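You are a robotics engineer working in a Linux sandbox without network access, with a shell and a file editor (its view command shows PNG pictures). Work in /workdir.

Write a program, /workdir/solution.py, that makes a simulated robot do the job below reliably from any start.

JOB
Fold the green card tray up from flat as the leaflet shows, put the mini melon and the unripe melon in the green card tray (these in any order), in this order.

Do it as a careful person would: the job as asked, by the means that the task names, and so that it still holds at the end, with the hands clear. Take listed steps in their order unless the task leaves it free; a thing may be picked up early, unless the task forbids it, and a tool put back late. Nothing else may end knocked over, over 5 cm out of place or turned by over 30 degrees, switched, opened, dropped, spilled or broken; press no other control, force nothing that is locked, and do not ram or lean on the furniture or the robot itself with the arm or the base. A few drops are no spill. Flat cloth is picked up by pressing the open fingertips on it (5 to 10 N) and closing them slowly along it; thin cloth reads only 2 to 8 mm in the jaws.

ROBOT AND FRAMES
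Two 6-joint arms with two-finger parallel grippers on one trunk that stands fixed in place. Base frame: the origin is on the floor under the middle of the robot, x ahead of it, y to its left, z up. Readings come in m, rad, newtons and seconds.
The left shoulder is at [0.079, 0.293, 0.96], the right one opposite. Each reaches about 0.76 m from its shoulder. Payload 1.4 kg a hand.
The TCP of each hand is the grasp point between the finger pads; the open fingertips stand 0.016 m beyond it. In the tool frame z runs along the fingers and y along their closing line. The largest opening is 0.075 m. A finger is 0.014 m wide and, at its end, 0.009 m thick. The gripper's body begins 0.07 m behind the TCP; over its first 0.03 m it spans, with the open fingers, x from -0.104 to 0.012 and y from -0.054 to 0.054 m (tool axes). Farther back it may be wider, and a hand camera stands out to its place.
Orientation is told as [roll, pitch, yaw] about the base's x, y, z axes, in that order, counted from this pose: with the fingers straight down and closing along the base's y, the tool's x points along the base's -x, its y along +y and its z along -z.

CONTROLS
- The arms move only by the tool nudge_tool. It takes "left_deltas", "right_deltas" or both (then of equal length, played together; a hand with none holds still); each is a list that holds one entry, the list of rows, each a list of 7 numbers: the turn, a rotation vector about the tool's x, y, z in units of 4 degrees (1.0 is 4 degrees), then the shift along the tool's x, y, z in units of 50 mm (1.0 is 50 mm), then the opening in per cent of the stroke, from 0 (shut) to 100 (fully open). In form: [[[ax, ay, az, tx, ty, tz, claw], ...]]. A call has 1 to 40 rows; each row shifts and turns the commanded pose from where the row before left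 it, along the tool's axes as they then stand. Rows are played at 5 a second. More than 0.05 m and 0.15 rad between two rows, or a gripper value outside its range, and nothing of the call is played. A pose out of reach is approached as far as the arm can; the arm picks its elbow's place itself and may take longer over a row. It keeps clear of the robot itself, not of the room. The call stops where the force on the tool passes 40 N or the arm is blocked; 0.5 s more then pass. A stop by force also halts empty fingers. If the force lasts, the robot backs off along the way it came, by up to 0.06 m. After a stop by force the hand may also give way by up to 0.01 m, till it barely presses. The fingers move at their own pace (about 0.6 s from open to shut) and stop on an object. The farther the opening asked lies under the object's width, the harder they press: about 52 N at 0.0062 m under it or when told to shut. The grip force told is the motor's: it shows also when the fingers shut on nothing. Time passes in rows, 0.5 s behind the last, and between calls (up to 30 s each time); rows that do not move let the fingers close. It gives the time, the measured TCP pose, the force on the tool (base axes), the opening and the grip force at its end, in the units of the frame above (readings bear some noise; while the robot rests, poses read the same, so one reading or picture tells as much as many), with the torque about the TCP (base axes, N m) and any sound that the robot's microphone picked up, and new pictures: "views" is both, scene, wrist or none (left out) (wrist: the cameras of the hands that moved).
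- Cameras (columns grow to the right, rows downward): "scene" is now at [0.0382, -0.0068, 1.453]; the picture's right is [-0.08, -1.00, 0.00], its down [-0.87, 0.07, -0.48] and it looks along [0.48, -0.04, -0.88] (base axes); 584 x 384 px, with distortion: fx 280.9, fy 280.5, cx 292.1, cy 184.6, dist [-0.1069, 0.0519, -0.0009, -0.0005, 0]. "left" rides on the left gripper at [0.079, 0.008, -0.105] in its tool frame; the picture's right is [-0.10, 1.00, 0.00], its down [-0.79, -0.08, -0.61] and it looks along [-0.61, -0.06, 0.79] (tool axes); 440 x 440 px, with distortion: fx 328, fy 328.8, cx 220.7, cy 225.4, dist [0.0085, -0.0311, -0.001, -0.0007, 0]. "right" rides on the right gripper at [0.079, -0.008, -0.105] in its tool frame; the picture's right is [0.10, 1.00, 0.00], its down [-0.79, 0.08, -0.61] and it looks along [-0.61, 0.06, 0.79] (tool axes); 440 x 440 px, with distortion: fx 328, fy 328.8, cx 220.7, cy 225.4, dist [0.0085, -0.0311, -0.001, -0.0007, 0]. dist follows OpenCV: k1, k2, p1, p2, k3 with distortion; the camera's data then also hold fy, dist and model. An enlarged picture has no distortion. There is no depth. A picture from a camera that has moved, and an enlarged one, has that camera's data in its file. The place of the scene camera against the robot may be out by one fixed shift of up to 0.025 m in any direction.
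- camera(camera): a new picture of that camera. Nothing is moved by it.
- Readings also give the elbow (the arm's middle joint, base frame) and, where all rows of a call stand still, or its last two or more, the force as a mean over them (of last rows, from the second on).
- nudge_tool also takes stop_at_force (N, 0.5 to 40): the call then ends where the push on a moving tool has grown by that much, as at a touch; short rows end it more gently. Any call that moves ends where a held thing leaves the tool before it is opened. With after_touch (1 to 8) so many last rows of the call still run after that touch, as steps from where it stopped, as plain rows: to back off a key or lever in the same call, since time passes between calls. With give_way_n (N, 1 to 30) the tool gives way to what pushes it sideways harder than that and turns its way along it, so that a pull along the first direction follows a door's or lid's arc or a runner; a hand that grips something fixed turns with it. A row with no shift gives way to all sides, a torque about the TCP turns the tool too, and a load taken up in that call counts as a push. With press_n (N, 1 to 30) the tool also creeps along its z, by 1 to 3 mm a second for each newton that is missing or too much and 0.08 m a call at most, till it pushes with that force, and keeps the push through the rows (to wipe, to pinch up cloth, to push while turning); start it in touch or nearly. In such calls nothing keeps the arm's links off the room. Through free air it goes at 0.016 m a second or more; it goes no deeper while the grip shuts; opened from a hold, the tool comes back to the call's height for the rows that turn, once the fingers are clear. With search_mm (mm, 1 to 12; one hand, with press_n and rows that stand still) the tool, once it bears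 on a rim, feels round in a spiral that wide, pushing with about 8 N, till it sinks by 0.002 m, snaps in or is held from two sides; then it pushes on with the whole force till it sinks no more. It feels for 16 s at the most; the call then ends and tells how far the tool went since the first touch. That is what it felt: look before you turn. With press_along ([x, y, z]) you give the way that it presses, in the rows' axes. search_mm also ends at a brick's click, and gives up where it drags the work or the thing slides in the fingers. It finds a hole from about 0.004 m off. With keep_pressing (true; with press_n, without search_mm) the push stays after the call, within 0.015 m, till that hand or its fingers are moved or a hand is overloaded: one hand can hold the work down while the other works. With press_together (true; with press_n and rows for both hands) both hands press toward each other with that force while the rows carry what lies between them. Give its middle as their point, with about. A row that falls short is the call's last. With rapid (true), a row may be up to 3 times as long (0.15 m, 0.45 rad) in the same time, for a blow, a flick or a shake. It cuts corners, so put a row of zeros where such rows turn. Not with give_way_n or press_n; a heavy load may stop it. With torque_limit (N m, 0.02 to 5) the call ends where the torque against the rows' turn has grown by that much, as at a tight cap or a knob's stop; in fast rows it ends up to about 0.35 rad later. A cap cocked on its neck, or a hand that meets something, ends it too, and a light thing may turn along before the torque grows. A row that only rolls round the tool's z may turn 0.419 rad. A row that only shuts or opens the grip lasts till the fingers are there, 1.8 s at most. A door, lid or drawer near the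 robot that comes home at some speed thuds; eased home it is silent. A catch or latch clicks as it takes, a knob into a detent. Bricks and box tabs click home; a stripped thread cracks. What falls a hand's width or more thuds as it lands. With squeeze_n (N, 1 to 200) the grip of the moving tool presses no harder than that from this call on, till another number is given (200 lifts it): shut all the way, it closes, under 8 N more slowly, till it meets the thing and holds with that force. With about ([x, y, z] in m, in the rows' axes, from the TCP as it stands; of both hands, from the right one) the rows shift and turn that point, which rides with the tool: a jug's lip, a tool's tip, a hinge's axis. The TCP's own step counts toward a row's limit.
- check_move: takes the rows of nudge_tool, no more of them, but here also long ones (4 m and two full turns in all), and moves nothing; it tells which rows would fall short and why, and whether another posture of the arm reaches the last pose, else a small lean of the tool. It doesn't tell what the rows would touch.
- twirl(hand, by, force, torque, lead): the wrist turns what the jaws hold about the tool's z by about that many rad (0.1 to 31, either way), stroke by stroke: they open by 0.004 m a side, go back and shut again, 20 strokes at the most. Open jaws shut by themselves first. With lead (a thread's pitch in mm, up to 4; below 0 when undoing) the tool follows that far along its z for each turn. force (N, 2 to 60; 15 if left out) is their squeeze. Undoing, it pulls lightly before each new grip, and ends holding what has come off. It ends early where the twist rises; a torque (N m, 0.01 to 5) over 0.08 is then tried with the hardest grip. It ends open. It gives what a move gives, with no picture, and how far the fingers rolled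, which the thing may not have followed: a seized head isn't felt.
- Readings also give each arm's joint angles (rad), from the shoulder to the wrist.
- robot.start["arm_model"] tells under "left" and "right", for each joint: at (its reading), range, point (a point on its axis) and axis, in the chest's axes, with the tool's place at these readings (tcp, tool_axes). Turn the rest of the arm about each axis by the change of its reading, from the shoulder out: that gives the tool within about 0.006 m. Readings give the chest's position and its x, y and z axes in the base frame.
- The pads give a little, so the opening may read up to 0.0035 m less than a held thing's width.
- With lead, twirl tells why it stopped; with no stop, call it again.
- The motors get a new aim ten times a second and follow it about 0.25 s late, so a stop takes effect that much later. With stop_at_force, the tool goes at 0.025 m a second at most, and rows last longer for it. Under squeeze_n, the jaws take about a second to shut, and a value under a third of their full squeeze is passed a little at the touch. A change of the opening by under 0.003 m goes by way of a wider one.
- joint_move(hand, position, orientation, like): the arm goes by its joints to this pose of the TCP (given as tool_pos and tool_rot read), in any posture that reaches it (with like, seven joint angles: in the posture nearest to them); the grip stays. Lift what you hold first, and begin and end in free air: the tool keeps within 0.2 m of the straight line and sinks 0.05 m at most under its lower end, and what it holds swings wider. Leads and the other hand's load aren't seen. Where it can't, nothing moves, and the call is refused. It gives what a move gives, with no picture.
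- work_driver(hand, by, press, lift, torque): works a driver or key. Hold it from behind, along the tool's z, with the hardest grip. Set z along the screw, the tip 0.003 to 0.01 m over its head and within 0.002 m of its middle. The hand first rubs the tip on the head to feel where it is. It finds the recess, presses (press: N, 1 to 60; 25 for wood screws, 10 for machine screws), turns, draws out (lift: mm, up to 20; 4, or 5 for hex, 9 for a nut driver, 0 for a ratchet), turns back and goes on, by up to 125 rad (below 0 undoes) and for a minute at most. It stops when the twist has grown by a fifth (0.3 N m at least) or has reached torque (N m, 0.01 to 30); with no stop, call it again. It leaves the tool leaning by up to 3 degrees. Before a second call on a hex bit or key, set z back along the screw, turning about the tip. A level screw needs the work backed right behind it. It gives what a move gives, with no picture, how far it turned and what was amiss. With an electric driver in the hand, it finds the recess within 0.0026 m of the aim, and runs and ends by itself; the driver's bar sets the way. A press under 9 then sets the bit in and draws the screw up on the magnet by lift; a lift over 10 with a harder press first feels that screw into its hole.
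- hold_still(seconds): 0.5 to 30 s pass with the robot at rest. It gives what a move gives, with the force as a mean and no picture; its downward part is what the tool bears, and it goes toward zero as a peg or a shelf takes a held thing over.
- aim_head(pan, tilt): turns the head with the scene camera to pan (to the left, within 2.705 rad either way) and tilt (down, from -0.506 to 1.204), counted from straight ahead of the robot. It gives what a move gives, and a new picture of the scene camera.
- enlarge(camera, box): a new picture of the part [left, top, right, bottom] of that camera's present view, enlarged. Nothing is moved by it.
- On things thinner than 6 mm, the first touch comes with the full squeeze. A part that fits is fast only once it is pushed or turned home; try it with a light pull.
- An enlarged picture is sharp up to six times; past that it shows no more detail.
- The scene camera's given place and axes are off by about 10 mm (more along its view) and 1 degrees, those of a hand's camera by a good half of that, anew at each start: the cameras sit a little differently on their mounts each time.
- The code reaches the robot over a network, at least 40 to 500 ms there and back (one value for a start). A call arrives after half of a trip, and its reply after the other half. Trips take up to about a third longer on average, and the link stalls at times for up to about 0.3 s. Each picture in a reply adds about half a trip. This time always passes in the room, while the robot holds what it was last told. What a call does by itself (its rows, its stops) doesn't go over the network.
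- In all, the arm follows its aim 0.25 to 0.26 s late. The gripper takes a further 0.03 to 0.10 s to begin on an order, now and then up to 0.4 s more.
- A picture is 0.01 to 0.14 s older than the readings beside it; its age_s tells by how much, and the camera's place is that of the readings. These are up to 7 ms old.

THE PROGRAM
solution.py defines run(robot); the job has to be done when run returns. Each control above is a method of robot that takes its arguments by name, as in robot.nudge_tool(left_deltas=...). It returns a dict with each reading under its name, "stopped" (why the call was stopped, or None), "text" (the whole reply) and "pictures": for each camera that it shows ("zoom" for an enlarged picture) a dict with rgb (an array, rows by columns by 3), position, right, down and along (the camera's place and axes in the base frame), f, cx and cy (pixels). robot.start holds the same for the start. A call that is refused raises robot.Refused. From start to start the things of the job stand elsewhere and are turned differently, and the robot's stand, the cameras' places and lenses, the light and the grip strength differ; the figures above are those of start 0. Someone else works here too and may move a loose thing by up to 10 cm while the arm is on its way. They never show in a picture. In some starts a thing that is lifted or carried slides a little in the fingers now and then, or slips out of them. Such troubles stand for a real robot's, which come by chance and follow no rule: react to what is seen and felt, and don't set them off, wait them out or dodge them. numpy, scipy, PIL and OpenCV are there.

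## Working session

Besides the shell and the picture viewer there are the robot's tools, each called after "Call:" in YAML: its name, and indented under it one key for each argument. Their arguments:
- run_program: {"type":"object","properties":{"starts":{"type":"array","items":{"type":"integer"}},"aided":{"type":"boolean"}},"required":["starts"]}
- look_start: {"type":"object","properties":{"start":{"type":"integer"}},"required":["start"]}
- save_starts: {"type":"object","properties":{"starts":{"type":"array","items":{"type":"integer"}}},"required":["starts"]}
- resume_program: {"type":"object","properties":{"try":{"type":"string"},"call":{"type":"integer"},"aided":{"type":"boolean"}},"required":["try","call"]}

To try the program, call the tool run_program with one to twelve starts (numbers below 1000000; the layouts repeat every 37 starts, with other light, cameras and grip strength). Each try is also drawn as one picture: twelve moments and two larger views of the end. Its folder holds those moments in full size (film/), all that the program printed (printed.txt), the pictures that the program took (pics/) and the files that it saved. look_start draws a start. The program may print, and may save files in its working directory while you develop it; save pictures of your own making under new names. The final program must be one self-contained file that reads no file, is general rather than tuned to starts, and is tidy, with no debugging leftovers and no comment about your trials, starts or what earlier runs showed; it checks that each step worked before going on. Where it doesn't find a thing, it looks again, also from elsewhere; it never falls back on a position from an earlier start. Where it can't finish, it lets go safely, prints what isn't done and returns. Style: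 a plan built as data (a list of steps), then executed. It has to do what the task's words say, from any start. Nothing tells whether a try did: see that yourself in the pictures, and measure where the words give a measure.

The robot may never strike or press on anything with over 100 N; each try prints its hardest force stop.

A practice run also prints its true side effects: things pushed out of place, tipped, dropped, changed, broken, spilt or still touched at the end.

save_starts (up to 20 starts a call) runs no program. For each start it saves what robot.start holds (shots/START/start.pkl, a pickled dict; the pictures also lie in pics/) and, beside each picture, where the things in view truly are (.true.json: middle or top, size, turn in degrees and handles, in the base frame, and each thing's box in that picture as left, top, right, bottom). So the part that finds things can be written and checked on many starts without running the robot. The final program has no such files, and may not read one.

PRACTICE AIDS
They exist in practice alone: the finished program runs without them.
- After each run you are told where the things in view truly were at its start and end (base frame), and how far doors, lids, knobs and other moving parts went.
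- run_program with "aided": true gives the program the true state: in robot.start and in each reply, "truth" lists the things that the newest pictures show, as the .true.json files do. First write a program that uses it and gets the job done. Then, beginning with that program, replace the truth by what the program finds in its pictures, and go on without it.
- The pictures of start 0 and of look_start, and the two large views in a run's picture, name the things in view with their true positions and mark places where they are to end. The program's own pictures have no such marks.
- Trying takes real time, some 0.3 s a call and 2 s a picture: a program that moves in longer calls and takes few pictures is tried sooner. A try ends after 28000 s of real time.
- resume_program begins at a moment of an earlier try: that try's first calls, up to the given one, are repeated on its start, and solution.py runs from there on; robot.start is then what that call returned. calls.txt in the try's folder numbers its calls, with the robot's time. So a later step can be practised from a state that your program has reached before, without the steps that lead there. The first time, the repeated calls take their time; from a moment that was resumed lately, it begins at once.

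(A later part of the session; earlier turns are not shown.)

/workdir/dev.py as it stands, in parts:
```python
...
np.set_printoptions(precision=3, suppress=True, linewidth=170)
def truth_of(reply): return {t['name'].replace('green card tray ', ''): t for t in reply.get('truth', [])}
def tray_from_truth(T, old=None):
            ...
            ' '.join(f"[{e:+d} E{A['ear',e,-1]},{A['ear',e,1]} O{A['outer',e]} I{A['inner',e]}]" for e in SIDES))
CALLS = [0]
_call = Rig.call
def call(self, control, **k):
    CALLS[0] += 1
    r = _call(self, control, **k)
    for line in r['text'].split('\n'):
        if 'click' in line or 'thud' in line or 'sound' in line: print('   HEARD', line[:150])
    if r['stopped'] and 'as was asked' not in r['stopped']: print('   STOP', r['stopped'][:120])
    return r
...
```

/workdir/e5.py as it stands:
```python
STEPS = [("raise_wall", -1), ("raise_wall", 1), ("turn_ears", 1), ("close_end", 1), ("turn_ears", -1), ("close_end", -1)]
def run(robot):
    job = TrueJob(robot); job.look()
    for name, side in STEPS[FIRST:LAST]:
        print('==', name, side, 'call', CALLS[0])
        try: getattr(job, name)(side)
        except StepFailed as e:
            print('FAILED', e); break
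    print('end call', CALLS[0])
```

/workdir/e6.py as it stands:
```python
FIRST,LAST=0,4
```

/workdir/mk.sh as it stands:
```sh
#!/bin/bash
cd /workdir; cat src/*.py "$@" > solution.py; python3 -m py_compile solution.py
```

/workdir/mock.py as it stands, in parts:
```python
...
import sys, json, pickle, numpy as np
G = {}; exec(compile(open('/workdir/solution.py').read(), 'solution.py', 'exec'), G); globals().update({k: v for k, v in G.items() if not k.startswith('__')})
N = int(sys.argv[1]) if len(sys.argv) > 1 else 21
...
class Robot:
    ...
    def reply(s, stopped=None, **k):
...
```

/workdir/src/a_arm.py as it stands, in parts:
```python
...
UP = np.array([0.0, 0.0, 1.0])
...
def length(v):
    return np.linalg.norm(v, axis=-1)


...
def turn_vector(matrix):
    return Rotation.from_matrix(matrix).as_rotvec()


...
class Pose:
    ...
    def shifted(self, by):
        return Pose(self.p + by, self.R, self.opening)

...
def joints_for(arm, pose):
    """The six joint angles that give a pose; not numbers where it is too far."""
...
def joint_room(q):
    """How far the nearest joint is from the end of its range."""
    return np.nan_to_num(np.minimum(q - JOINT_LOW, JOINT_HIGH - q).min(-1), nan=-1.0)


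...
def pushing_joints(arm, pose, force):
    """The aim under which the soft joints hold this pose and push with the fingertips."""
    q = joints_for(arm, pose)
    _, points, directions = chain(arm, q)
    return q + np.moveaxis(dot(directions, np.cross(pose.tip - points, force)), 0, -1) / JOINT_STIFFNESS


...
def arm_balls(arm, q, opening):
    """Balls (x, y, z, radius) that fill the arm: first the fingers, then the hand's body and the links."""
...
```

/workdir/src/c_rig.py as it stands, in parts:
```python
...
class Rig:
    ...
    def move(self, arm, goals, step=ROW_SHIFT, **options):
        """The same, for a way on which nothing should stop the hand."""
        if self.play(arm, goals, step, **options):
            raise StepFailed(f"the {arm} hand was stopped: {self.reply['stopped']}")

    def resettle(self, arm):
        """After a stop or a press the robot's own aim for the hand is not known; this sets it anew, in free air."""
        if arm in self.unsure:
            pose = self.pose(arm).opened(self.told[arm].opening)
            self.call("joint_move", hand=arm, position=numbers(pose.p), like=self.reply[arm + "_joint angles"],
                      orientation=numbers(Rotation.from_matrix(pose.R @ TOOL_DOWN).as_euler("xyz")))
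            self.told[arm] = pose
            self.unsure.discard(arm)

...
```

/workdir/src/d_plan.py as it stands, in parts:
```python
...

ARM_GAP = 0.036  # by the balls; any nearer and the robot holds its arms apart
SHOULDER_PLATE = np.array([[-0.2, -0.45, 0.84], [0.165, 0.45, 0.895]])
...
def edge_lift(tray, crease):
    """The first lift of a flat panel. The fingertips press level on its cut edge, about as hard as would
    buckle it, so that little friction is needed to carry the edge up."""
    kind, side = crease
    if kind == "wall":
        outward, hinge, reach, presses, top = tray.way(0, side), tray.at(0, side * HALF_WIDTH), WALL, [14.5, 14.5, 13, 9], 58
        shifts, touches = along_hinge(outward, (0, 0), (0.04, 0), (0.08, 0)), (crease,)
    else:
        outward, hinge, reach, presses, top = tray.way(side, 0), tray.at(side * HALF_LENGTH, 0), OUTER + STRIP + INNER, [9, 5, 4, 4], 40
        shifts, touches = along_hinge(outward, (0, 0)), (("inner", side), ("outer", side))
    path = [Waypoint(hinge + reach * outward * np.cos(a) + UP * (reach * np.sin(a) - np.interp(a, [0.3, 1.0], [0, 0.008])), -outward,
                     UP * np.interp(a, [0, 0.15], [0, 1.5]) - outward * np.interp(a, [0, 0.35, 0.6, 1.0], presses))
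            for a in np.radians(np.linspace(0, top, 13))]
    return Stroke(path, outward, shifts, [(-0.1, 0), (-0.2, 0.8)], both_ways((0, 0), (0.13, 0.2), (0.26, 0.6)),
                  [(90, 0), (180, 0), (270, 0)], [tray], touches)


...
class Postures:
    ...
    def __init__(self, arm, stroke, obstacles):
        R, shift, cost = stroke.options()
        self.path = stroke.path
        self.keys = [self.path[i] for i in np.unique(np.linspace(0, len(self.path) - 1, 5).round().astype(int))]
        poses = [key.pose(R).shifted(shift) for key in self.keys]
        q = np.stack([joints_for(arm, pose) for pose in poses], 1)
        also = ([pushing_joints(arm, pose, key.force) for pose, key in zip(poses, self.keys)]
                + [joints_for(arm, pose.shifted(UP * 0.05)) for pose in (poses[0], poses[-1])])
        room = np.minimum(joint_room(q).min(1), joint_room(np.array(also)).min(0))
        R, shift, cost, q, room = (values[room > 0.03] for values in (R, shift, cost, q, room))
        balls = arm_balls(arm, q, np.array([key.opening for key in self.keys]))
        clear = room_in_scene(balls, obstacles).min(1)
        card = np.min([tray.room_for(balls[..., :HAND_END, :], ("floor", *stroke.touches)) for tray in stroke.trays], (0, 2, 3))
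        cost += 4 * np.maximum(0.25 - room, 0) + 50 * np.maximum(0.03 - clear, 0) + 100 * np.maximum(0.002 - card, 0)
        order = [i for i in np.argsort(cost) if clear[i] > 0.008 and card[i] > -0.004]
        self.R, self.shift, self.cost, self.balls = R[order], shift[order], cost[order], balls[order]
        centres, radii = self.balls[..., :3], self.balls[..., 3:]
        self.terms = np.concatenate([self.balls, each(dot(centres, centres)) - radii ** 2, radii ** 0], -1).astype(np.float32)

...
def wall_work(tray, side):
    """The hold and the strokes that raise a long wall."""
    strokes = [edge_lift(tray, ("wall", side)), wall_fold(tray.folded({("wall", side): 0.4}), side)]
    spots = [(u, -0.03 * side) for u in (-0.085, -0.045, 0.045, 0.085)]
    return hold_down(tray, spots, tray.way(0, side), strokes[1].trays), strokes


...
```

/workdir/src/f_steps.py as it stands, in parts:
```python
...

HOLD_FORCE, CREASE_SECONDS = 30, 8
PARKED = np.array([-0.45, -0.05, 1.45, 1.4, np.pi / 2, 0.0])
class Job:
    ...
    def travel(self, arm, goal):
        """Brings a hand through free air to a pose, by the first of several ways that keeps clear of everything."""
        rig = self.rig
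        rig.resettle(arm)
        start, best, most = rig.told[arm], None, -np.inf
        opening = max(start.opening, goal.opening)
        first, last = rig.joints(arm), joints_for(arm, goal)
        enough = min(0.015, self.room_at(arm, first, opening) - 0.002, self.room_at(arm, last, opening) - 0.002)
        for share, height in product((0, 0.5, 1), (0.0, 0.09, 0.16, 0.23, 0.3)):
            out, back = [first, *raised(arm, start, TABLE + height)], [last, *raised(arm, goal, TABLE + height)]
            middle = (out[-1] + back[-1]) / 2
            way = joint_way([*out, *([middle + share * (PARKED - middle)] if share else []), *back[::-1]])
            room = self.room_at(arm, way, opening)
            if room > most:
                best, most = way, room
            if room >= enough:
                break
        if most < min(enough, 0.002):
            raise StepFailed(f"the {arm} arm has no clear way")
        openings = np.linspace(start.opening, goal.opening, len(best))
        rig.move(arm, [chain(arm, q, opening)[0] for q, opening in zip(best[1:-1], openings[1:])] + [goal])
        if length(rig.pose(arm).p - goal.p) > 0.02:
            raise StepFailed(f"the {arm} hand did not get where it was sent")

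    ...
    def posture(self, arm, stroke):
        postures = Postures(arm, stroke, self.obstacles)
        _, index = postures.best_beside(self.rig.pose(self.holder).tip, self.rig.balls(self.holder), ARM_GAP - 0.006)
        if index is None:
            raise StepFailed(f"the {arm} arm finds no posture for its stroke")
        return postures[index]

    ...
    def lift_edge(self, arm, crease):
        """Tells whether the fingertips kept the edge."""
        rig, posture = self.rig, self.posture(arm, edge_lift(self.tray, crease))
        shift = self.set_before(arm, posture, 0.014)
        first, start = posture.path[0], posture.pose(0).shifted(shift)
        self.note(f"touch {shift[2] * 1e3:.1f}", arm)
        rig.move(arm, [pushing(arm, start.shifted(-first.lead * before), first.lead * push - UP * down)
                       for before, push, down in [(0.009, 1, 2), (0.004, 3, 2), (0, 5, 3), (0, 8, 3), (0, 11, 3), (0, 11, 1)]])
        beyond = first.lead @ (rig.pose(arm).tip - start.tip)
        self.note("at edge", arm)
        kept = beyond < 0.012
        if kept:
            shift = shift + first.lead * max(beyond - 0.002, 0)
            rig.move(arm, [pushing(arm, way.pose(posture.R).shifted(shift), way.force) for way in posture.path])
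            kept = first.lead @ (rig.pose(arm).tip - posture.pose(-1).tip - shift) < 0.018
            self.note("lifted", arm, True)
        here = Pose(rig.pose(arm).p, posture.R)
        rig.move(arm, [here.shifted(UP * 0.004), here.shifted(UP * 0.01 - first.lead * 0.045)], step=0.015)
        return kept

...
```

```bash
cd /workdir
python3 - <<'EOF'
p='/workdir/src/d_plan.py'; s=open(p).read()
s=s.replace("ARM_GAP = 0.036","ARM_GAP = 0.04").replace("[14.5, 14.5, 13, 9], 58","[14.5, 14.5, 12.5, 9], 50")
s=s.replace('''        also = ([pushing_joints(arm, pose, key.force) for pose, key in zip(poses, self.keys)]
                + [joints_for(arm, pose.shifted(UP * 0.05)) for pose in (poses[0], poses[-1])])
        room = np.minimum(joint_room(q).min(1), joint_room(np.array(also)).min(0))
        R, shift, cost, q, room = (values[room > 0.03] for values in (R, shift, cost, q, room))
        balls = arm_balls(arm, q, np.array([key.opening for key in self.keys]))
''','''        aims = np.stack([pushing_joints(arm, pose, key.force) for pose, key in zip(poses, self.keys)], 1)
        above = np.stack([joints_for(arm, pose.shifted(UP * 0.05)) for pose in (poses[0], poses[-1])], 1)
        room = joint_room(np.hstack([q, aims, above])).min(1)
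        R, shift, cost, q, aims, room = (values[room > 0.03] for values in (R, shift, cost, q, aims, room))
        openings = np.array([key.opening for key in self.keys])
        balls = arm_balls(arm, q, openings)
''')
s=s.replace('''        self.R, self.shift, self.cost, self.balls = R[order], shift[order], cost[order], balls[order]
''','''        self.R, self.shift, self.cost = R[order], shift[order], cost[order]
        self.balls = arm_balls(arm, aims[order], openings)
''')
s=s.replace('''    spots = [(u, -0.03 * side) for u in (-0.085, -0.045, 0.045, 0.085)]''','''    spots = [(u, -v * side) for u in (-0.085, -0.045, 0.045, 0.085) for v in (0.025, 0.05)]''')
open(p,'w').write(s)
p='/workdir/src/c_rig.py'; s=open(p).read()
s=s.replace('''        if arm in self.unsure:
''','''        if arm in self.unsure or self.astray(arm):
''')
s=s.replace('''    def resettle(self''','''    def astray(self, arm):
        """Whether a hand in free air is off its aim, as after rows that the robot left out."""
        pose, told = self.pose(arm), self.told[arm]
        return length(pose.p - told.p) > 0.008 or length(turn_vector(pose.R.T @ told.R)) > 0.05

    def resettle(self''')
open(p,'w').write(s)
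p='/workdir/src/f_steps.py'; s=open(p).read()
s=s.replace('''        if length(rig.pose(arm).p - goal.p) > 0.02:
            raise''','''        if rig.astray(arm) and length(rig.pose(arm).p - goal.p) < 0.04:
            rig.resettle(arm)
            rig.move(arm, [goal])
        if length(rig.pose(arm).p - goal.p) > 0.015:
            raise''')
s=s.replace("ARM_GAP - 0.006","ARM_GAP - 0.004")
open(p,'w').write(s)
p='/workdir/e5.py'; s=open(p).read()
s=s.replace('("raise_wall", -1), ("raise_wall", 1)','("raise_wall", 1), ("raise_wall", -1)')
open(p,'w').write(s)
p='/workdir/dev.py'; s=open(p).read()
s=s.replace("""    r = _call(self, control, **k)
""","""    t0 = self.reply['clock']; r = _call(self, control, **k)
    rows = max([len(v[0]) for n, v in k.items() if n.endswith('_deltas')], default=0)
    if not r['stopped'] and r['clock'] - t0 < rows*.2 + .45: print(f"   SHORT call {CALLS[0]} {r['clock']-t0:.1f}s for {rows} rows")
    LOG.append((control, k, {n: v for n, v in r.items() if n != 'pictures'}, {a: (p.p, p.R) for a, p in self.told.items()})); pickle.dump(LOG, open('log.pkl', 'wb'))
""").replace("CALLS = [0]","CALLS = [0]; LOG = []")
open(p,'w').write(s)
EOF
./mk.sh dev.py e5.py e6.py; python3 mock.py 21 | grep -v touch | cut -c1-70 | head -24; rm -f log.pkl
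```

```text
   SHORT call 1 0.0s for 0 rows
#1 0s look (0.410,0.066,-60) W0,0 [-1 E0,0 O0 I0] [+1 E0,0 O0 I0]
== raise_wall 1 call 1
   hold r [ 45. -50.   3.] F[0. 0. 0.] w0
   posture l at [ 40. 132.   0.] z(0.25,0.10) x179
   at edge l [ 33. 102.   0.] F[0. 0. 0.] w0
   SHORT call 14 0.0s for 0 rows
#14 27s look (0.410,0.066,-60) W0,24 [-1 E0,0 O0 I0] [+1 E0,0 O0 I0]
   posture l at [-35. 128.  12.] z(0.20,-0.08) x-149
   SHORT call 17 0.0s for 0 rows
   pushed l [-42.  27.  23.] F[0. 0. 0.] w0 (0.410,0.066,-60) W0,24 [-
   SHORT call 20 0.0s for 0 rows
#20 44s look (0.410,0.066,-60) W0,85 [-1 E0,0 O0 I0] [+1 E0,0 O0 I0]
== raise_wall -1 call 21
   hold l [-45.  50.   3.] F[0. 0. 0.] w0
   posture r at [  40. -132.    0.] z(-0.13,-0.10) x179
   at edge r [ 39. -94.   9.] F[0. 0. 0.] w0
   SHORT call 33 0.0s for 0 rows
#33 72s look (0.410,0.066,-60) W24,85 [-1 E0,0 O0 I0] [+1 E0,0 O0 I0]
   posture r at [  70. -128.   12.] z(-0.37,0.07) x-178
   SHORT call 36 0.0s for 0 rows
   pushed r [ 76. -31.  23.] F[0. 0. 0.] w0 (0.410,0.066,-60) W24,85 [
   SHORT call 39 0.0s for 0 rows
#39 89s look (0.410,0.066,-60) W85,85 [-1 E0,0 O0 I0] [+1 E0,0 O0 I0]
```

```bash
cd /workdir; sed -i "s/if not r\['stopped'\] and r\['clock'\]/if rows and not r['stopped'] and r['clock']/" dev.py; sed -i 's/kept = beyond < 0.012/kept = beyond < 0.02/' src/f_steps.py; ./mk.sh dev.py e5.py e6.py; python3 mock.py 21 | tail -1; rm -f log.pkl
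```

```text
mock clock 183 calls 82
```

Call:
run_program:
  starts: [21,58]
  aided: true

```text
start 21: the program ran to its end; ended at 66 s after 43 calls; force stops 1, the hardest at 40 N; side effects: melon tray is still touched; picture: runs/037_start21/film.png
truly, at the start (base frame, m): green card tray middle [0.41, 0.066, 0.741], turned -60.0 degrees; mini melon middle [0.679, -0.071, 0.772], turned -18.0 degrees; green card tray inside top [0.413, 0.068, 0.743], turned -60.0 degrees; unripe melon middle [0.712, 0.023, 0.772], turned 162.0 degrees; green card tray left outer wall middle [0.331, 0.2, 0.741], turned to 0.0 degrees (shut 90.0, open 0.0); green card tray left wall top middle [0.314, 0.23, 0.741], turned to 0.0 degrees (shut 90.0, open 0.0); green card tray left back ear middle [0.419, 0.246, 0.741], turned to 0.0 degrees (shut 90.0, open 0.0); green card tray left inner wall middle [0.297, 0.259, 0.741], turned to 0.0 degrees (shut 90.0, open 0.0); leaflet middle [0.526, 0.331, 0.873], turned -36.0 degrees; green card tray left front ear middle [0.248, 0.146, 0.741], turned to 0.0 degrees (shut 90.0, open 0.0); green card tray right front ear middle [0.4, -0.115, 0.741], turned to 0.0 degrees (shut 90.0, open 0.0); green card tray back wall middle [0.497, 0.116, 0.741], turned to 0.0 degrees (shut 90.0, open 0.0); green card tray front wall middle [0.323, 0.015, 0.741], turned to 0.0 degrees (shut 90.0, open 0.0); green card tray right outer wall middle [0.488, -0.068, 0.741], turned to 0.0 degrees (shut 90.0, open 0.0); green card tray right wall top middle [0.505, -0.098, 0.741], turned to 0.0 degrees (shut 90.0, open 0.0); green card tray right inner wall middle [0.523, -0.128, 0.741], turned to 0.0 degrees (shut 90.0, open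 0.0)
truly, at the end (base frame, m): green card tray middle [0.414, 0.067, 0.741], turned -59.0 degrees; mini melon middle [0.679, -0.071, 0.772], turned -18.0 degrees; green card tray inside top [0.418, 0.069, 0.743], turned -59.0 degrees; unripe melon middle [0.712, 0.023, 0.772], turned 162.0 degrees; green card tray front wall middle [0.328, 0.016, 0.742], turned to 0.1 degrees (shut 90.0, open 0.0); green card tray back wall middle [0.501, 0.119, 0.742], turned to 0.1 degrees (shut 90.0, open 0.0); green card tray right front ear middle [0.406, -0.113, 0.742], turned to 0.1 degrees (shut 90.0, open 0.0); green card tray right outer wall middle [0.493, -0.066, 0.742], turned to 0.1 degrees (shut 90.0, open 0.0); green card tray right back ear middle [0.577, -0.012, 0.742], turned to 0.0 degrees (shut 90.0, open 0.0); green card tray right wall top middle [0.511, -0.096, 0.742], turned to -0.1 degrees (shut 90.0, open 0.0); green card tray right inner wall middle [0.529, -0.125, 0.742], turned to -0.1 degrees (shut 90.0, open 0.0); green card tray left back ear middle [0.422, 0.248, 0.742], turned to 0.0 degrees (shut 90.0, open 0.0); melon rest middle [0.695, -0.024, 0.744], turned -18.0 degrees; green card tray left front ear middle [0.252, 0.147, 0.742], turned to 0.0 degrees (shut 90.0, open 0.0); green card tray left outer wall middle [0.335, 0.201, 0.742], turned to 0.3 degrees (shut 90.0, open 0.0); leaflet middle [0.526, 0.331, 0.873], turned -36.0 degrees
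truly, parts that move: green card tray left outer wall turns from 90 (shut) to 0 (open) degrees: 0 at the start, 0 to 1.2 on the way, 0.3 at the end; green card tray left wall top turns from 90 (shut) to 0 (open) degrees: 0 at the start, -0.2 to 0 on the way, -0.2 at the end; green card tray left back ear turns from 90 (shut) to 0 (open) degrees: 0 at the start, 0 to 0 on the way, 0 at the end; green card tray left inner wall turns from 90 (shut) to 0 (open) degrees: 0 at the start, 0 to 0 on the way, -0 at the end; green card tray left front ear turns from 90 (shut) to 0 (open) degrees: 0 at the start, 0 to 0 on the way, 0 at the end; green card tray right front ear turns from 90 (shut) to 0 (open) degrees: 0 at the start, 0 to 0.1 on the way, 0.1 at the end; green card tray back wall turns from 90 (shut) to 0 (open) degrees: 0 at the start, 0 to 12.4 on the way, 0.1 at the end; green card tray front wall turns from 90 (shut) to 0 (open) degrees: 0 at the start, 0 to 8.7 on the way, 0.1 at the end
#1 0s look (0.410,0.066,-60) W0,0 [-1 E0,0 O0 I0] [+1 E0,0 O0 I0]
== raise_wall 1 call 1
   hold r [ 48. -53.   4.] F[ -2. -10.  29.] w0
   posture l at [ 40. 132.   0.] z(0.13,0.10) x179
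   touch -2.1 l [ 38. 153.  -0.] F[5. 3. 3.] w0
   at edge l [ 39. 133.  -2.] F[-5.  2.  4.] w0
   lifted l [ 40. 124.  42.] F[ 3. 15. -0.] w0 (0.409,0.065,-60) W9,12 [-1 E0,0 O1 I0] [+1 E0,0 O2 I0]
#15 30s look (0.410,0.066,-60) W0,0 [-1 E0,0 O1 I0] [+1 E0,0 O0 I0]
   posture l at [ 40. 132.   0.] z(0.13,0.10) x179
   touch -1.8 l [ 39. 156.  -1.] F[4. 2. 7.] w0
   at edge l [ 39. 133.  -2.] F[-0.  7.  5.] w0
   lifted l [ 40. 125.  41.] F[ 3. 16. -2.] w0 (0.410,0.066,-60) W9,12 [-1 E0,0 O1 I0] [+1 E0,0 O2 I0]
#25 42s look (0.411,0.066,-60) W0,0 [-1 E0,0 O0 I0] [+1 E0,0 O0 I0]
   posture l at [ 40. 132.   0.] z(0.25,0.10) x179
   touch -1.7 l [ 40. 155.  -0.] F[ 4.  2. 10.] w0
   at edge l [ 43. 137.  -0.] F[4. 9. 6.] w0
   lifted l [ 45. 126.  43.] F[ 4. 15. -2.] w0 (0.411,0.066,-59) W9,11 [-1 E0,0 O1 I0] [+1 E0,0 O2 I0]
#35 55s look (0.412,0.066,-59) W0,0 [-1 E0,0 O1 I0] [+1 E0,0 O0 I0]
   posture l at [ 40. 132.   0.] z(0.25,0.10) x179
   touch -1.4 l [ 39. 156.  -0.] F[3. 2. 9.] w0
   at edge l [ 42. 138.  -0.] F[2. 9. 5.] w0
   lifted l [ 44. 125.  42.] F[ 3. 14. -1.] w0 (0.412,0.066,-59) W8,11 [-1 E0,0 O1 I0] [+1 E0,0 O2 I0]
   STOP stopped in row 4 (right hand): the force on the tool passed its limit at 40 N (the readings are from after the stop); th
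FAILED the left hand was stopped: stopped in row 4 (right hand): the force on the tool passed its limit at 40 N (the readings are from after the stop); the commanded pose is now the measured one
end call 43

start 58: the program ran to its end; ended at 76 s after 51 calls; force stops 1, the hardest at 40 N; side effects: melon tray is still touched; picture: runs/037_start58/film.png
truly, at the start (base frame, m): green card tray middle [0.41, 0.066, 0.741], turned -60.0 degrees; mini melon middle [0.679, -0.071, 0.772], turned -18.0 degrees; green card tray inside top [0.413, 0.068, 0.743], turned -60.0 degrees; unripe melon middle [0.712, 0.023, 0.772], turned 162.0 degrees; green card tray left front ear middle [0.248, 0.146, 0.741], turned to 0.0 degrees (shut 90.0, open 0.0); green card tray left outer wall middle [0.331, 0.2, 0.741], turned to 0.0 degrees (shut 90.0, open 0.0); green card tray left wall top middle [0.314, 0.23, 0.741], turned to 0.0 degrees (shut 90.0, open 0.0); green card tray left inner wall middle [0.297, 0.259, 0.741], turned to 0.0 degrees (shut 90.0, open 0.0); green card tray front wall middle [0.323, 0.015, 0.741], turned to 0.0 degrees (shut 90.0, open 0.0); green card tray left back ear middle [0.419, 0.246, 0.741], turned to 0.0 degrees (shut 90.0, open 0.0); green card tray back wall middle [0.497, 0.116, 0.741], turned to 0.0 degrees (shut 90.0, open 0.0); leaflet middle [0.526, 0.331, 0.873], turned -36.0 degrees; green card tray right front ear middle [0.4, -0.115, 0.741], turned to 0.0 degrees (shut 90.0, open 0.0); green card tray right outer wall middle [0.488, -0.068, 0.741], turned to 0.0 degrees (shut 90.0, open 0.0); green card tray right back ear middle [0.571, -0.015, 0.741], turned to 0.0 degrees (shut 90.0, open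 0.0); green card tray right wall top middle [0.505, -0.098, 0.741], turned to 0.0 degrees (shut 90.0, open 0.0)
truly, at the end (base frame, m): green card tray middle [0.413, 0.067, 0.741], turned -59.0 degrees; mini melon middle [0.679, -0.071, 0.772], turned -18.0 degrees; green card tray inside top [0.417, 0.069, 0.743], turned -59.0 degrees; unripe melon middle [0.712, 0.023, 0.772], turned 162.0 degrees; green card tray front wall middle [0.327, 0.016, 0.742], turned to 0.1 degrees (shut 90.0, open 0.0); green card tray back wall middle [0.5, 0.118, 0.742], turned to 0.2 degrees (shut 90.0, open 0.0); green card tray right front ear middle [0.405, -0.114, 0.742], turned to 0.2 degrees (shut 90.0, open 0.0); green card tray right outer wall middle [0.493, -0.066, 0.742], turned to 0.8 degrees (shut 90.0, open 0.0); green card tray right back ear middle [0.576, -0.012, 0.742], turned to -0.0 degrees (shut 90.0, open 0.0); green card tray right wall top middle [0.51, -0.096, 0.742], turned to -0.2 degrees (shut 90.0, open 0.0); green card tray right inner wall middle [0.528, -0.126, 0.743], turned to -0.2 degrees (shut 90.0, open 0.0); green card tray left back ear middle [0.421, 0.248, 0.742], turned to -0.0 degrees (shut 90.0, open 0.0); melon rest middle [0.695, -0.024, 0.744], turned -18.0 degrees; green card tray left front ear middle [0.251, 0.146, 0.742], turned to 0.1 degrees (shut 90.0, open 0.0); green card tray left outer wall middle [0.334, 0.2, 0.742], turned to 0.6 degrees (shut 90.0, open 0.0); leaflet middle [0.526, 0.331, 0.873], turned -36.0 degrees
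truly, parts that move: green card tray left front ear turns from 90 (shut) to 0 (open) degrees: 0 at the start, 0 to 0.1 on the way, 0.1 at the end; green card tray left outer wall turns from 90 (shut) to 0 (open) degrees: 0 at the start, 0 to 1.2 on the way, 0.6 at the end; green card tray left wall top turns from 90 (shut) to 0 (open) degrees: 0 at the start, 0 to 0 on the way, -0 at the end; green card tray left inner wall turns from 90 (shut) to 0 (open) degrees: 0 at the start, 0 to 0 on the way, -0 at the end; green card tray front wall turns from 90 (shut) to 0 (open) degrees: 0 at the start, 0 to 8.3 on the way, 0.1 at the end; green card tray left back ear turns from 90 (shut) to 0 (open) degrees: 0 at the start, 0 to 0.1 on the way, -0 at the end; green card tray back wall turns from 90 (shut) to 0 (open) degrees: 0 at the start, 0 to 13.9 on the way, 0.2 at the end; green card tray right front ear turns from 90 (shut) to 0 (open) degrees: 0 at the start, 0 to 0.2 on the way, 0.2 at the end
#1 0s look (0.410,0.066,-60) W0,0 [-1 E0,0 O0 I0] [+1 E0,0 O0 I0]
== raise_wall 1 call 1
   hold r [ 48. -51.   4.] F[-3. -9. 29.] w0
   posture l at [ 40. 132.   0.] z(0.25,0.10) x179
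   touch -1.9 l [ 40. 155.  -0.] F[ 4.  3. 11.] w0
   at edge l [ 43. 139.  -0.] F[ 3. 10.  6.] w0
   lifted l [ 45. 125.  41.] F[ 5. 15. -2.] w0 (0.410,0.066,-60) W7,12 [-1 E0,0 O1 I0] [+1 E0,0 O2 I0]
#16 31s look (0.410,0.066,-60) W0,0 [-1 E0,0 O1 I0] [+1 E0,0 O0 I0]
   posture l at [ 40. 132.   0.] z(0.25,0.10) x179
   touch -1.3 l [ 39. 157.   0.] F[ 4.  3. 10.] w0
   at edge l [ 40. 133.  -0.] F[-2.  5.  5.] w0
   lifted l [ 42. 124.  43.] F[ 2. 15. -2.] w0 (0.410,0.066,-60) W8,14 [-1 E0,0 O1 I0] [+1 E0,0 O2 I0]
#25 42s look (0.411,0.066,-60) W0,0 [-1 E0,0 O0 I0] [+1 E0,0 O0 I0]
   posture l at [ 40. 132.   0.] z(0.25,0.10) x179
   touch -1.6 l [ 38. 155.  -0.] F[-7. -5.  8.] w0
   at edge l [ 41. 135.  -0.] F[3. 9. 6.] w0
   lifted l [ 43. 125.  43.] F[ 5. 14. -3.] w0 (0.411,0.066,-59) W8,13 [-1 E0,0 O1 I0] [+1 E0,0 O2 I0]
#34 54s look (0.412,0.066,-59) W0,0 [-1 E0,0 O0 I0] [+1 E0,0 O0 I0]
   posture l at [ 40. 132.   0.] z(0.25,0.10) x179
   touch -1.6 l [ 41. 157.  -0.] F[ 4.  3. 10.] w0
   at edge l [ 42. 133.  -0.] F[4. 8. 5.] w0
   lifted l [ 44. 124.  43.] F[ 6. 15. -2.] w0 (0.412,0.066,-59) W8,13 [-1 E0,0 O1 I0] [+1 E0,0 O2 I0]
#43 65s look (0.413,0.067,-59) W0,0 [-1 E0,0 O0 I0] [+1 E0,0 O1 I0]
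   posture l at [ 40. 132.   0.] z(0.25,0.10) x179
   touch -1.6 l [ 40. 155.  -0.] F[-1. -0.  7.] w0
   at edge l [ 42. 134.  -0.] F[1. 8. 7.] w0
   lifted l [ 43. 124.  43.] F[ 4. 14. -2.] w0 (0.412,0.066,-59) W8,12 [-1 E0,0 O1 I0] [+1 E0,0 O2 I0]
   STOP stopped in row 4 (right hand): the force on the tool passed its limit at 40 N (the readings are from after the stop); th
FAILED the left hand was stopped: stopped in row 4 (right hand): the force on the tool passed its limit at 40 N (the readings are from after the stop); the commanded pose is now the measured one
end call 51
```

```bash
cd /workdir; head -22 runs/037_start21/printed.txt | cut -c1-80
```

```text
#1 0s look (0.410,0.066,-60) W0,0 [-1 E0,0 O0 I0] [+1 E0,0 O0 I0]
== raise_wall 1 call 1
   hold r [ 48. -53.   4.] F[ -2. -10.  29.] w0
   posture l at [ 40. 132.   0.] z(0.13,0.10) x179
   touch -2.1 l [ 38. 153.  -0.] F[5. 3. 3.] w0
   at edge l [ 39. 133.  -2.] F[-5.  2.  4.] w0
   lifted l [ 40. 124.  42.] F[ 3. 15. -0.] w0 (0.409,0.065,-60) W9,12 [-1 E0,0 
#15 30s look (0.410,0.066,-60) W0,0 [-1 E0,0 O1 I0] [+1 E0,0 O0 I0]
   posture l at [ 40. 132.   0.] z(0.13,0.10) x179
   touch -1.8 l [ 39. 156.  -1.] F[4. 2. 7.] w0
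   at edge l [ 39. 133.  -2.] F[-0.  7.  5.] w0
   lifted l [ 40. 125.  41.] F[ 3. 16. -2.] w0 (0.410,0.066,-60) W9,12 [-1 E0,0 
#25 42s look (0.411,0.066,-60) W0,0 [-1 E0,0 O0 I0] [+1 E0,0 O0 I0]
   posture l at [ 40. 132.   0.] z(0.25,0.10) x179
   touch -1.7 l [ 40. 155.  -0.] F[ 4.  2. 10.] w0
   at edge l [ 43. 137.  -0.] F[4. 9. 6.] w0
   lifted l [ 45. 126.  43.] F[ 4. 15. -2.] w0 (0.411,0.066,-59) W9,11 [-1 E0,0 
#35 55s look (0.412,0.066,-59) W0,0 [-1 E0,0 O1 I0] [+1 E0,0 O0 I0]
   posture l at [ 40. 132.   0.] z(0.25,0.10) x179
   touch -1.4 l [ 39. 156.  -0.] F[3. 2. 9.] w0
   at edge l [ 42. 138.  -0.] F[2. 9. 5.] w0
   lifted l [ 44. 125.  42.] F[ 3. 14. -1.] w0 (0.412,0.066,-59) W8,11 [-1 E0,0 
```

```bash
cd /workdir
sed -i 's/for v in (0.025, 0.05)\]/for v in (0.0, 0.025)]/' src/d_plan.py; sed -i 's/HOLD_FORCE, CREASE_SECONDS = 30, 8/HOLD_FORCE, CREASE_SECONDS = 26, 8/' src/f_steps.py
python3 - <<'EOF'
p='/workdir/dev.py'; s=open(p).read()
s=s.replace("def truth_of","_print = print\ndef print(*a):\n    if __name__ == 'mock': return _print(*a)\n    with open('trace.txt', 'a') as f: _print(*a, file=f)\ndef truth_of",1)
open(p,'w').write(s)
p='/workdir/mock.py'; s=open(p).read()
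s=s.replace("G = {};","G = {'__name__': 'mock'}; import types; sys.modules['mock'] = types.ModuleType('mock');").replace("if not k.startswith('__')","if not k.startswith('__') and k != 'print'")
open(p,'w').write(s)
EOF
./mk.sh dev.py e5.py e6.py; python3 mock.py 21 | grep -E "hold|posture|FAIL|mock"; rm -f log.pkl
```

```text
   hold r [ 85. -25.   3.] F[0. 0. 0.] w0
   posture l at [ 40. 132.   0.] z(0.25,0.10) x-89
   posture l at [  0. 128.  12.] z(0.37,-0.07) x-146
   hold l [-45.  -0.   3.] F[0. 0. 0.] w0
   posture r at [  -0. -132.    0.] z(-0.25,-0.10) x179
   posture r at [  70. -128.   12.] z(-0.20,0.08) x-179
   hold l [-80.   0.   3.] F[0. 0. 0.] w0
   posture r at [160. -75.  47.] z(0.00,0.00) x-60
   posture r at [160.  75.  47.] z(0.00,0.32) x180
   hold l [-40.  -0.   3.] F[0. 0. 0.] w0
   posture r at [253.  -0.   0.] z(0.10,0.13) x179
   posture r at [248.   0.  22.] z(-0.08,0.20) x-91
   posture r at [189.   0.  95.] z(0.00,0.32) x-90
mock clock 171 calls 81
```

Call:
run_program:
  starts: [58]
  aided: true

```text
start 58: the program ran to its end; ended at 67 s after 49 calls; force stops 0; side effects: melon tray is still touched; picture: runs/038_start58/film.png
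truly, at the start (base frame, m): green card tray middle [0.41, 0.066, 0.741], turned -60.0 degrees; mini melon middle [0.679, -0.071, 0.772], turned -18.0 degrees; green card tray inside top [0.413, 0.068, 0.743], turned -60.0 degrees; unripe melon middle [0.712, 0.023, 0.772], turned 162.0 degrees; green card tray left front ear middle [0.248, 0.146, 0.741], turned to 0.0 degrees (shut 90.0, open 0.0); green card tray left outer wall middle [0.331, 0.2, 0.741], turned to 0.0 degrees (shut 90.0, open 0.0); green card tray left wall top middle [0.314, 0.23, 0.741], turned to 0.0 degrees (shut 90.0, open 0.0); green card tray left inner wall middle [0.297, 0.259, 0.741], turned to 0.0 degrees (shut 90.0, open 0.0); green card tray front wall middle [0.323, 0.015, 0.741], turned to 0.0 degrees (shut 90.0, open 0.0); green card tray left back ear middle [0.419, 0.246, 0.741], turned to 0.0 degrees (shut 90.0, open 0.0); green card tray back wall middle [0.497, 0.116, 0.741], turned to 0.0 degrees (shut 90.0, open 0.0); leaflet middle [0.526, 0.331, 0.873], turned -36.0 degrees; green card tray right front ear middle [0.4, -0.115, 0.741], turned to 0.0 degrees (shut 90.0, open 0.0); green card tray right outer wall middle [0.488, -0.068, 0.741], turned to 0.0 degrees (shut 90.0, open 0.0); green card tray right back ear middle [0.571, -0.015, 0.741], turned to 0.0 degrees (shut 90.0, open 0.0); green card tray right wall top middle [0.505, -0.098, 0.741], turned to 0.0 degrees (shut 90.0, open 0.0)
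truly, at the end (base frame, m): green card tray middle [0.394, 0.067, 0.741], turned -53.0 degrees; green card tray inside top [0.397, 0.069, 0.743], turned -53.0 degrees; unripe melon middle [0.712, 0.023, 0.772], turned 162.0 degrees; green card tray right outer wall middle [0.486, -0.058, 0.741], turned to 0.0 degrees (shut 90.0, open 0.0); green card tray back wall middle [0.474, 0.127, 0.742], turned to 0.1 degrees (shut 90.0, open 0.0); green card tray right front ear middle [0.404, -0.114, 0.742], turned to 0.0 degrees (shut 90.0, open 0.0); green card tray right wall top middle [0.507, -0.086, 0.742], turned to -0.0 degrees (shut 90.0, open 0.0); green card tray front wall middle [0.313, 0.007, 0.742], turned to 0.0 degrees (shut 90.0, open 0.0); green card tray right back ear middle [0.563, 0.004, 0.742], turned to 0.1 degrees (shut 90.0, open 0.0); green card tray right inner wall middle [0.527, -0.113, 0.742], turned to -0.0 degrees (shut 90.0, open 0.0); green card tray left back ear middle [0.383, 0.247, 0.742], turned to 0.2 degrees (shut 90.0, open 0.0); leaflet middle [0.526, 0.331, 0.873], turned -36.0 degrees; melon rest middle [0.695, -0.024, 0.744], turned -18.0 degrees; green card tray left outer wall middle [0.301, 0.191, 0.742], turned to 0.6 degrees (shut 90.0, open 0.0); green card tray left front ear middle [0.224, 0.129, 0.742], turned to -0.0 degrees (shut 90.0, open 0.0); green card tray left wall top middle [0.28, 0.219, 0.742], turned to -0.0 degrees (shut 90.0, open 0.0)
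truly, parts that move: green card tray left front ear turns from 90 (shut) to 0 (open) degrees: 0 at the start, 0 to 0 on the way, -0 at the end; green card tray left outer wall turns from 90 (shut) to 0 (open) degrees: 0 at the start, 0 to 0.6 on the way, 0.6 at the end; green card tray left wall top turns from 90 (shut) to 0 (open) degrees: 0 at the start, 0 to 0 on the way, -0 at the end; green card tray left inner wall turns from 90 (shut) to 0 (open) degrees: 0 at the start, 0 to 0 on the way, -0 at the end; green card tray front wall turns from 90 (shut) to 0 (open) degrees: 0 at the start, 0 to 0 on the way, 0 at the end; green card tray left back ear turns from 90 (shut) to 0 (open) degrees: 0 at the start, 0 to 0.2 on the way, 0.2 at the end; green card tray back wall turns from 90 (shut) to 0 (open) degrees: 0 at the start, 0 to 0.1 on the way, 0.1 at the end; green card tray right front ear turns from 90 (shut) to 0 (open) degrees: 0 at the start, 0 to 0 on the way, 0 at the end
```

```bash
cd /workdir; cat runs/038_start58/trace.txt | sed 's/\[-1 E[^]]*\]//' | cut -c1-120
```

```text
#1 0s look (0.410,0.066,-60) W0,0  [+1 E0,0 O0 I0]
== raise_wall 1 call 1
   hold r [ 82. -27.  -1.] F[ 7. -6. 27.] w0
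   posture l at [ 40. 132.   0.] z(0.13,0.10) x-89
   touch 2.2 l [ 41. 152.   2.] F[ 2.  2. 10.] w0
   at edge l [ 42. 133.   2.] F[-5.  4.  4.] w0
   lifted l [35. 76. 44.] F[ 7.  5. -1.] w0 (0.406,0.066,-58) W0,0  [+1 E0,0 O0 I0]
#15 25s look (0.406,0.066,-58) W0,0  [+1 E0,0 O0 I0]
   posture l at [ 40. 132.   0.] z(0.13,0.10) x-89
   touch 1.8 l [ 39. 153.   3.] F[-1. -1.  6.] w0
   at edge l [ 41. 132.   3.] F[ 3. 12.  6.] w0
   lifted l [34. 75. 45.] F[ 6.  5. -1.] w0 (0.403,0.066,-57) W0,0  [+1 E0,0 O0 I0]
#23 35s look (0.403,0.067,-57) W0,0  [+1 E0,0 O0 I0]
   posture l at [ 40. 132.   0.] z(0.13,0.10) x-89
   touch 1.7 l [ 40. 152.   3.] F[4. 4. 7.] w0
   at edge l [ 42. 132.   2.] F[-4.  5.  4.] w0
   lifted l [35. 77. 45.] F[ 3.  3. -1.] w0 (0.400,0.067,-56) W0,0  [+1 E0,0 O0 I0]
#31 45s look (0.400,0.067,-56) W0,0  [+1 E0,0 O0 I0]
   posture l at [ 40. 132.   0.] z(0.13,0.10) x-89
   touch 1.8 l [ 41. 152.   2.] F[-4. -2. 10.] w0
   at edge l [ 43. 133.   2.] F[-4.  5.  6.] w0
   lifted l [35. 76. 46.] F[ 4.  3. -1.] w0 (0.396,0.066,-54) W0,0  [+1 E0,0 O0 I0]
#40 56s look (0.396,0.066,-54) W0,0  [+1 E0,0 O0 I0]
   posture l at [ 40. 132.   0.] z(0.13,0.10) x-89
   touch 1.5 l [ 40. 152.   2.] F[ 1.  1. 12.] w0
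   at edge l [ 41. 132.   3.] F[ 1. 11.  6.] w0
   lifted l [35. 76. 44.] F[ 4.  4. -1.] w0 (0.394,0.066,-53) W0,0  [+1 E0,0 O0 I0]
#49 66s look (0.394,0.067,-53) W0,0  [+1 E0,0 O0 I0]
FAILED the wall does not stay up
end call 49
```

```bash
cd /workdir
python3 - <<'EOF'
p='/workdir/src/d_plan.py'; s=open(p).read()
s=s.replace("[14.5, 14.5, 12.5, 9], 50","[12, 12.5, 12, 9], 50").replace("[(90, 0), (180, 0), (270, 0)], [tray], touches","[(90, 0), (270, 0)], [tray], touches")
open(p,'w').write(s)
p='/workdir/src/f_steps.py'; s=open(p).read()
s=s.replace("= 26, 8","= 28, 8").replace("(0, 11, 3), (0, 11, 1)","(0, 10, 3), (0, 10, 1)")
open(p,'w').write(s)
EOF
./mk.sh dev.py e5.py e6.py; python3 mock.py 21 | grep -E "hold|posture|FAIL|mock" | head -6; rm -f log.pkl
```

```text
   hold r [ 45. -25.   3.] F[0. 0. 0.] w0
   posture l at [ 40. 132.   0.] z(0.25,0.10) x179
   posture l at [-70. 128.  12.] z(0.20,-0.08) x-149
   hold l [-45.  -0.   3.] F[0. 0. 0.] w0
   posture r at [  -0. -132.    0.] z(-0.13,-0.10) x179
   posture r at [  70. -128.   12.] z(-0.20,0.08) x-179
```

Call:
run_program:
  starts: [58]
  aided: true

```text
start 58: the program ran to its end; ended at 219 s after 102 calls; force stops 0; side effects: melon tray is still touched; melon tray right inner is still touched; picture: runs/039_start58/film.png
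truly, at the start (base frame, m): green card tray middle [0.41, 0.066, 0.741], turned -60.0 degrees; mini melon middle [0.679, -0.071, 0.772], turned -18.0 degrees; green card tray inside top [0.413, 0.068, 0.743], turned -60.0 degrees; unripe melon middle [0.712, 0.023, 0.772], turned 162.0 degrees; green card tray left front ear middle [0.248, 0.146, 0.741], turned to 0.0 degrees (shut 90.0, open 0.0); green card tray left outer wall middle [0.331, 0.2, 0.741], turned to 0.0 degrees (shut 90.0, open 0.0); green card tray left wall top middle [0.314, 0.23, 0.741], turned to 0.0 degrees (shut 90.0, open 0.0); green card tray left inner wall middle [0.297, 0.259, 0.741], turned to 0.0 degrees (shut 90.0, open 0.0); green card tray front wall middle [0.323, 0.015, 0.741], turned to 0.0 degrees (shut 90.0, open 0.0); green card tray left back ear middle [0.419, 0.246, 0.741], turned to 0.0 degrees (shut 90.0, open 0.0); green card tray back wall middle [0.497, 0.116, 0.741], turned to 0.0 degrees (shut 90.0, open 0.0); leaflet middle [0.526, 0.331, 0.873], turned -36.0 degrees; green card tray right front ear middle [0.4, -0.115, 0.741], turned to 0.0 degrees (shut 90.0, open 0.0); green card tray right outer wall middle [0.488, -0.068, 0.741], turned to 0.0 degrees (shut 90.0, open 0.0); green card tray right back ear middle [0.571, -0.015, 0.741], turned to 0.0 degrees (shut 90.0, open 0.0); green card tray right wall top middle [0.505, -0.098, 0.741], turned to 0.0 degrees (shut 90.0, open 0.0)
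truly, at the end (base frame, m): green card tray middle [0.412, 0.065, 0.741], turned -59.0 degrees; mini melon middle [0.679, -0.071, 0.772], turned -18.0 degrees; green card tray inside top [0.415, 0.067, 0.743], turned -59.0 degrees; unripe melon middle [0.712, 0.023, 0.772], turned 162.0 degrees; green card tray right inner wall middle [0.475, -0.041, 0.815], turned to 73.9 degrees (shut 90.0, open 0.0); green card tray right wall top middle [0.49, -0.066, 0.801], turned to 24.2 degrees (shut 90.0, open 0.0); green card tray left outer wall middle [0.332, 0.198, 0.742], turned to 0.0 degrees (shut 90.0, open 0.0); green card tray right outer wall middle [0.483, -0.053, 0.77], turned to 62.9 degrees (shut 90.0, open 0.0); green card tray right front ear middle [0.437, -0.065, 0.778], turned to 81.8 degrees (shut 90.0, open 0.0); green card tray right back ear middle [0.516, -0.018, 0.778], turned to 81.2 degrees (shut 90.0, open 0.0); green card tray left back ear middle [0.4, 0.234, 0.771], turned to -1.2 degrees (shut 90.0, open 0.0); green card tray left wall top middle [0.314, 0.228, 0.742], turned to -0.0 degrees (shut 90.0, open 0.0); green card tray left front ear middle [0.266, 0.153, 0.77], turned to -8.1 degrees (shut 90.0, open 0.0); green card tray back wall middle [0.478, 0.104, 0.772], turned to 76.1 degrees (shut 90.0, open 0.0); green card tray front wall middle [0.347, 0.026, 0.772], turned to 77.4 degrees (shut 90.0, open 0.0); green card tray left inner wall middle [0.297, 0.257, 0.742], turned to -0.0 degrees (shut 90.0, open 0.0)
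truly, parts that move: green card tray left front ear turns from 90 (shut) to 0 (open) degrees: 0 at the start, -21.1 to 0 on the way, -8.1 at the end; green card tray left outer wall turns from 90 (shut) to 0 (open) degrees: 0 at the start, 0 to 0.1 on the way, 0 at the end; green card tray left wall top turns from 90 (shut) to 0 (open) degrees: 0 at the start, 0 to 0 on the way, -0 at the end; green card tray left inner wall turns from 90 (shut) to 0 (open) degrees: 0 at the start, 0 to 0 on the way, -0 at the end; green card tray front wall turns from 90 (shut) to 0 (open) degrees: 0 at the start, 0 to 144.1 on the way, 77.4 at the end; green card tray left back ear turns from 90 (shut) to 0 (open) degrees: 0 at the start, -15 to 0 on the way, -1.2 at the end; green card tray back wall turns from 90 (shut) to 0 (open) degrees: 0 at the start, 0 to 142.1 on the way, 76.1 at the end; green card tray right front ear turns from 90 (shut) to 0 (open) degrees: 0 at the start, -21.1 to 133.1 on the way, 81.8 at the end
```

```bash
cd /workdir; cat runs/039_start58/trace.txt | sed 's/\[-1 E[^]]*\]//' | cut -c1-120
```

```text
#1 0s look (0.410,0.066,-60) W0,0  [+1 E0,0 O0 I0]
== raise_wall 1 call 1
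   hold r [ 48. -26.   5.] F[ 0. -9. 28.] w0
   posture l at [ 40. 132.   0.] z(0.25,0.10) x179
   touch -1.9 l [ 38. 156.  -0.] F[-3. -3.  8.] w0
   at edge l [ 41. 140.  -0.] F[3. 9. 7.] w0
   lifted l [ 42. 118.  40.] F[ 3. 11. -2.] w0 (0.410,0.066,-60) W0,38  [+1 E0,0 O0 I0]
#16 32s look (0.410,0.066,-60) W0,14  [+1 E0,0 O0 I0]
   posture l at [-70. 131.   1.] z(0.20,-0.08) x-149
   pushed l [-69.  37.  29.] F[-0.  4. 13.] w0 (0.410,0.066,-60) W0,140  [+1 E0,-10 O0 I0]
#25 54s look (0.410,0.066,-59) W0,84  [+1 E0,-1 O0 I0]
== raise_wall -1 call 26
   hold l [-48.  -3.   2.] F[-3. -1. 29.] w0
   posture r at [   0. -132.    0.] z(-0.13,-0.10) x179
   touch -1.2 r [  -0. -155.   -1.] F[ 4. -1. 14.] w0
   at edge r [   2. -132.    4.] F[-0. -1. -2.] w0
   lifted r [   4. -109.   49.] F[  2. -13.   2.] w0 (0.411,0.066,-59) W50,83  [+1 E0,-1 O0 I0]
#40 85s look (0.411,0.066,-59) W21,83  [+1 E0,-1 O0 I0]
   posture r at [  70. -129.    8.] z(-0.20,0.08) x-179
   pushed r [ 71. -33.  30.] F[ 3. -5. 14.] w0 (0.411,0.066,-59) W142,83  [+1 E-13,-1 O0 I0]
#49 106s look (0.411,0.066,-59) W85,83  [+1 E-8,-1 O0 I0]
== turn_ears 1 call 50
   hold l [-80.  -3.   5.] F[-8. -1. 28.] w0
   posture r at [159. -80.  47.] z(0.00,0.00) x-150
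   pushed r [109. -50.  49.] F[6. 6. 5.] w0 (0.412,0.066,-59) W90,83  [+1 E133,-1 O0 I0]
#60 128s look (0.412,0.066,-59) W85,83  [+1 E67,-1 O0 I0]
   posture r at [160.  77.  47.] z(0.00,0.32) x180
   pushed r [94. 47. 60.] F[ 2. -5. -0.] w0 (0.412,0.066,-59) W85,76  [+1 E67,130 O0 I0]
#65 137s look (0.412,0.065,-59) W85,76  [+1 E67,66 O0 I0]
== close_end 1 call 66
   hold l [-82.  -1.   4.] F[-4.  1. 28.] w0
   posture r at [253.  -0.   0.] z(0.10,0.25) x-89
   touch 0.8 r [275.  -1.   2.] F[ 0.  1. 14.] w0
   at edge r [259.   2.   4.] F[8. 2. 5.] w0
   lifted r [227.   3.  84.] F[4. 6. 0.] w0 (0.412,0.065,-59) W81,76  [+1 E68,66 O27 I21]
#80 162s look (0.412,0.065,-59) W81,76  [+1 E67,66 O6 I-2]
   posture r at [254.  -0.   0.] z(-0.08,0.20) x-91
   pushed r [102.   0. 104.] F[0. 4. 3.] w0 (0.412,0.065,-59) W74,72  [+1 E82,82 O68 I72]
#89 182s look (0.412,0.065,-59) W74,72  [+1 E67,66 O36 I34]
   posture r at [200.  -0.  83.] z(-0.08,0.20) x-91
   pushed r [102.   0. 104.] F[0. 5. 1.] w0 (0.412,0.065,-59) W73,72  [+1 E85,85 O78 I57]
#95 200s look (0.412,0.065,-59) W73,72  [+1 E69,68 O42 I34]
   posture r at [189.  -0.  91.] z(0.00,0.32) x-90
   pushed r [106.  -4.  54.] F[ 2. -5. 36.] w24 (0.412,0.065,-59) W74,74  [+1 E90,90 O90 I109]
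   pinched r [110.  -3.  54.] F[ 3. -9. 35.] w16 (0.412,0.065,-59) W76,76  [+1 E90,90 O90 I121]
#102 219s look (0.412,0.065,-59) W77,76  [+1 E82,81 O63 I98]
FAILED the end wall does not lock
end call 102
```

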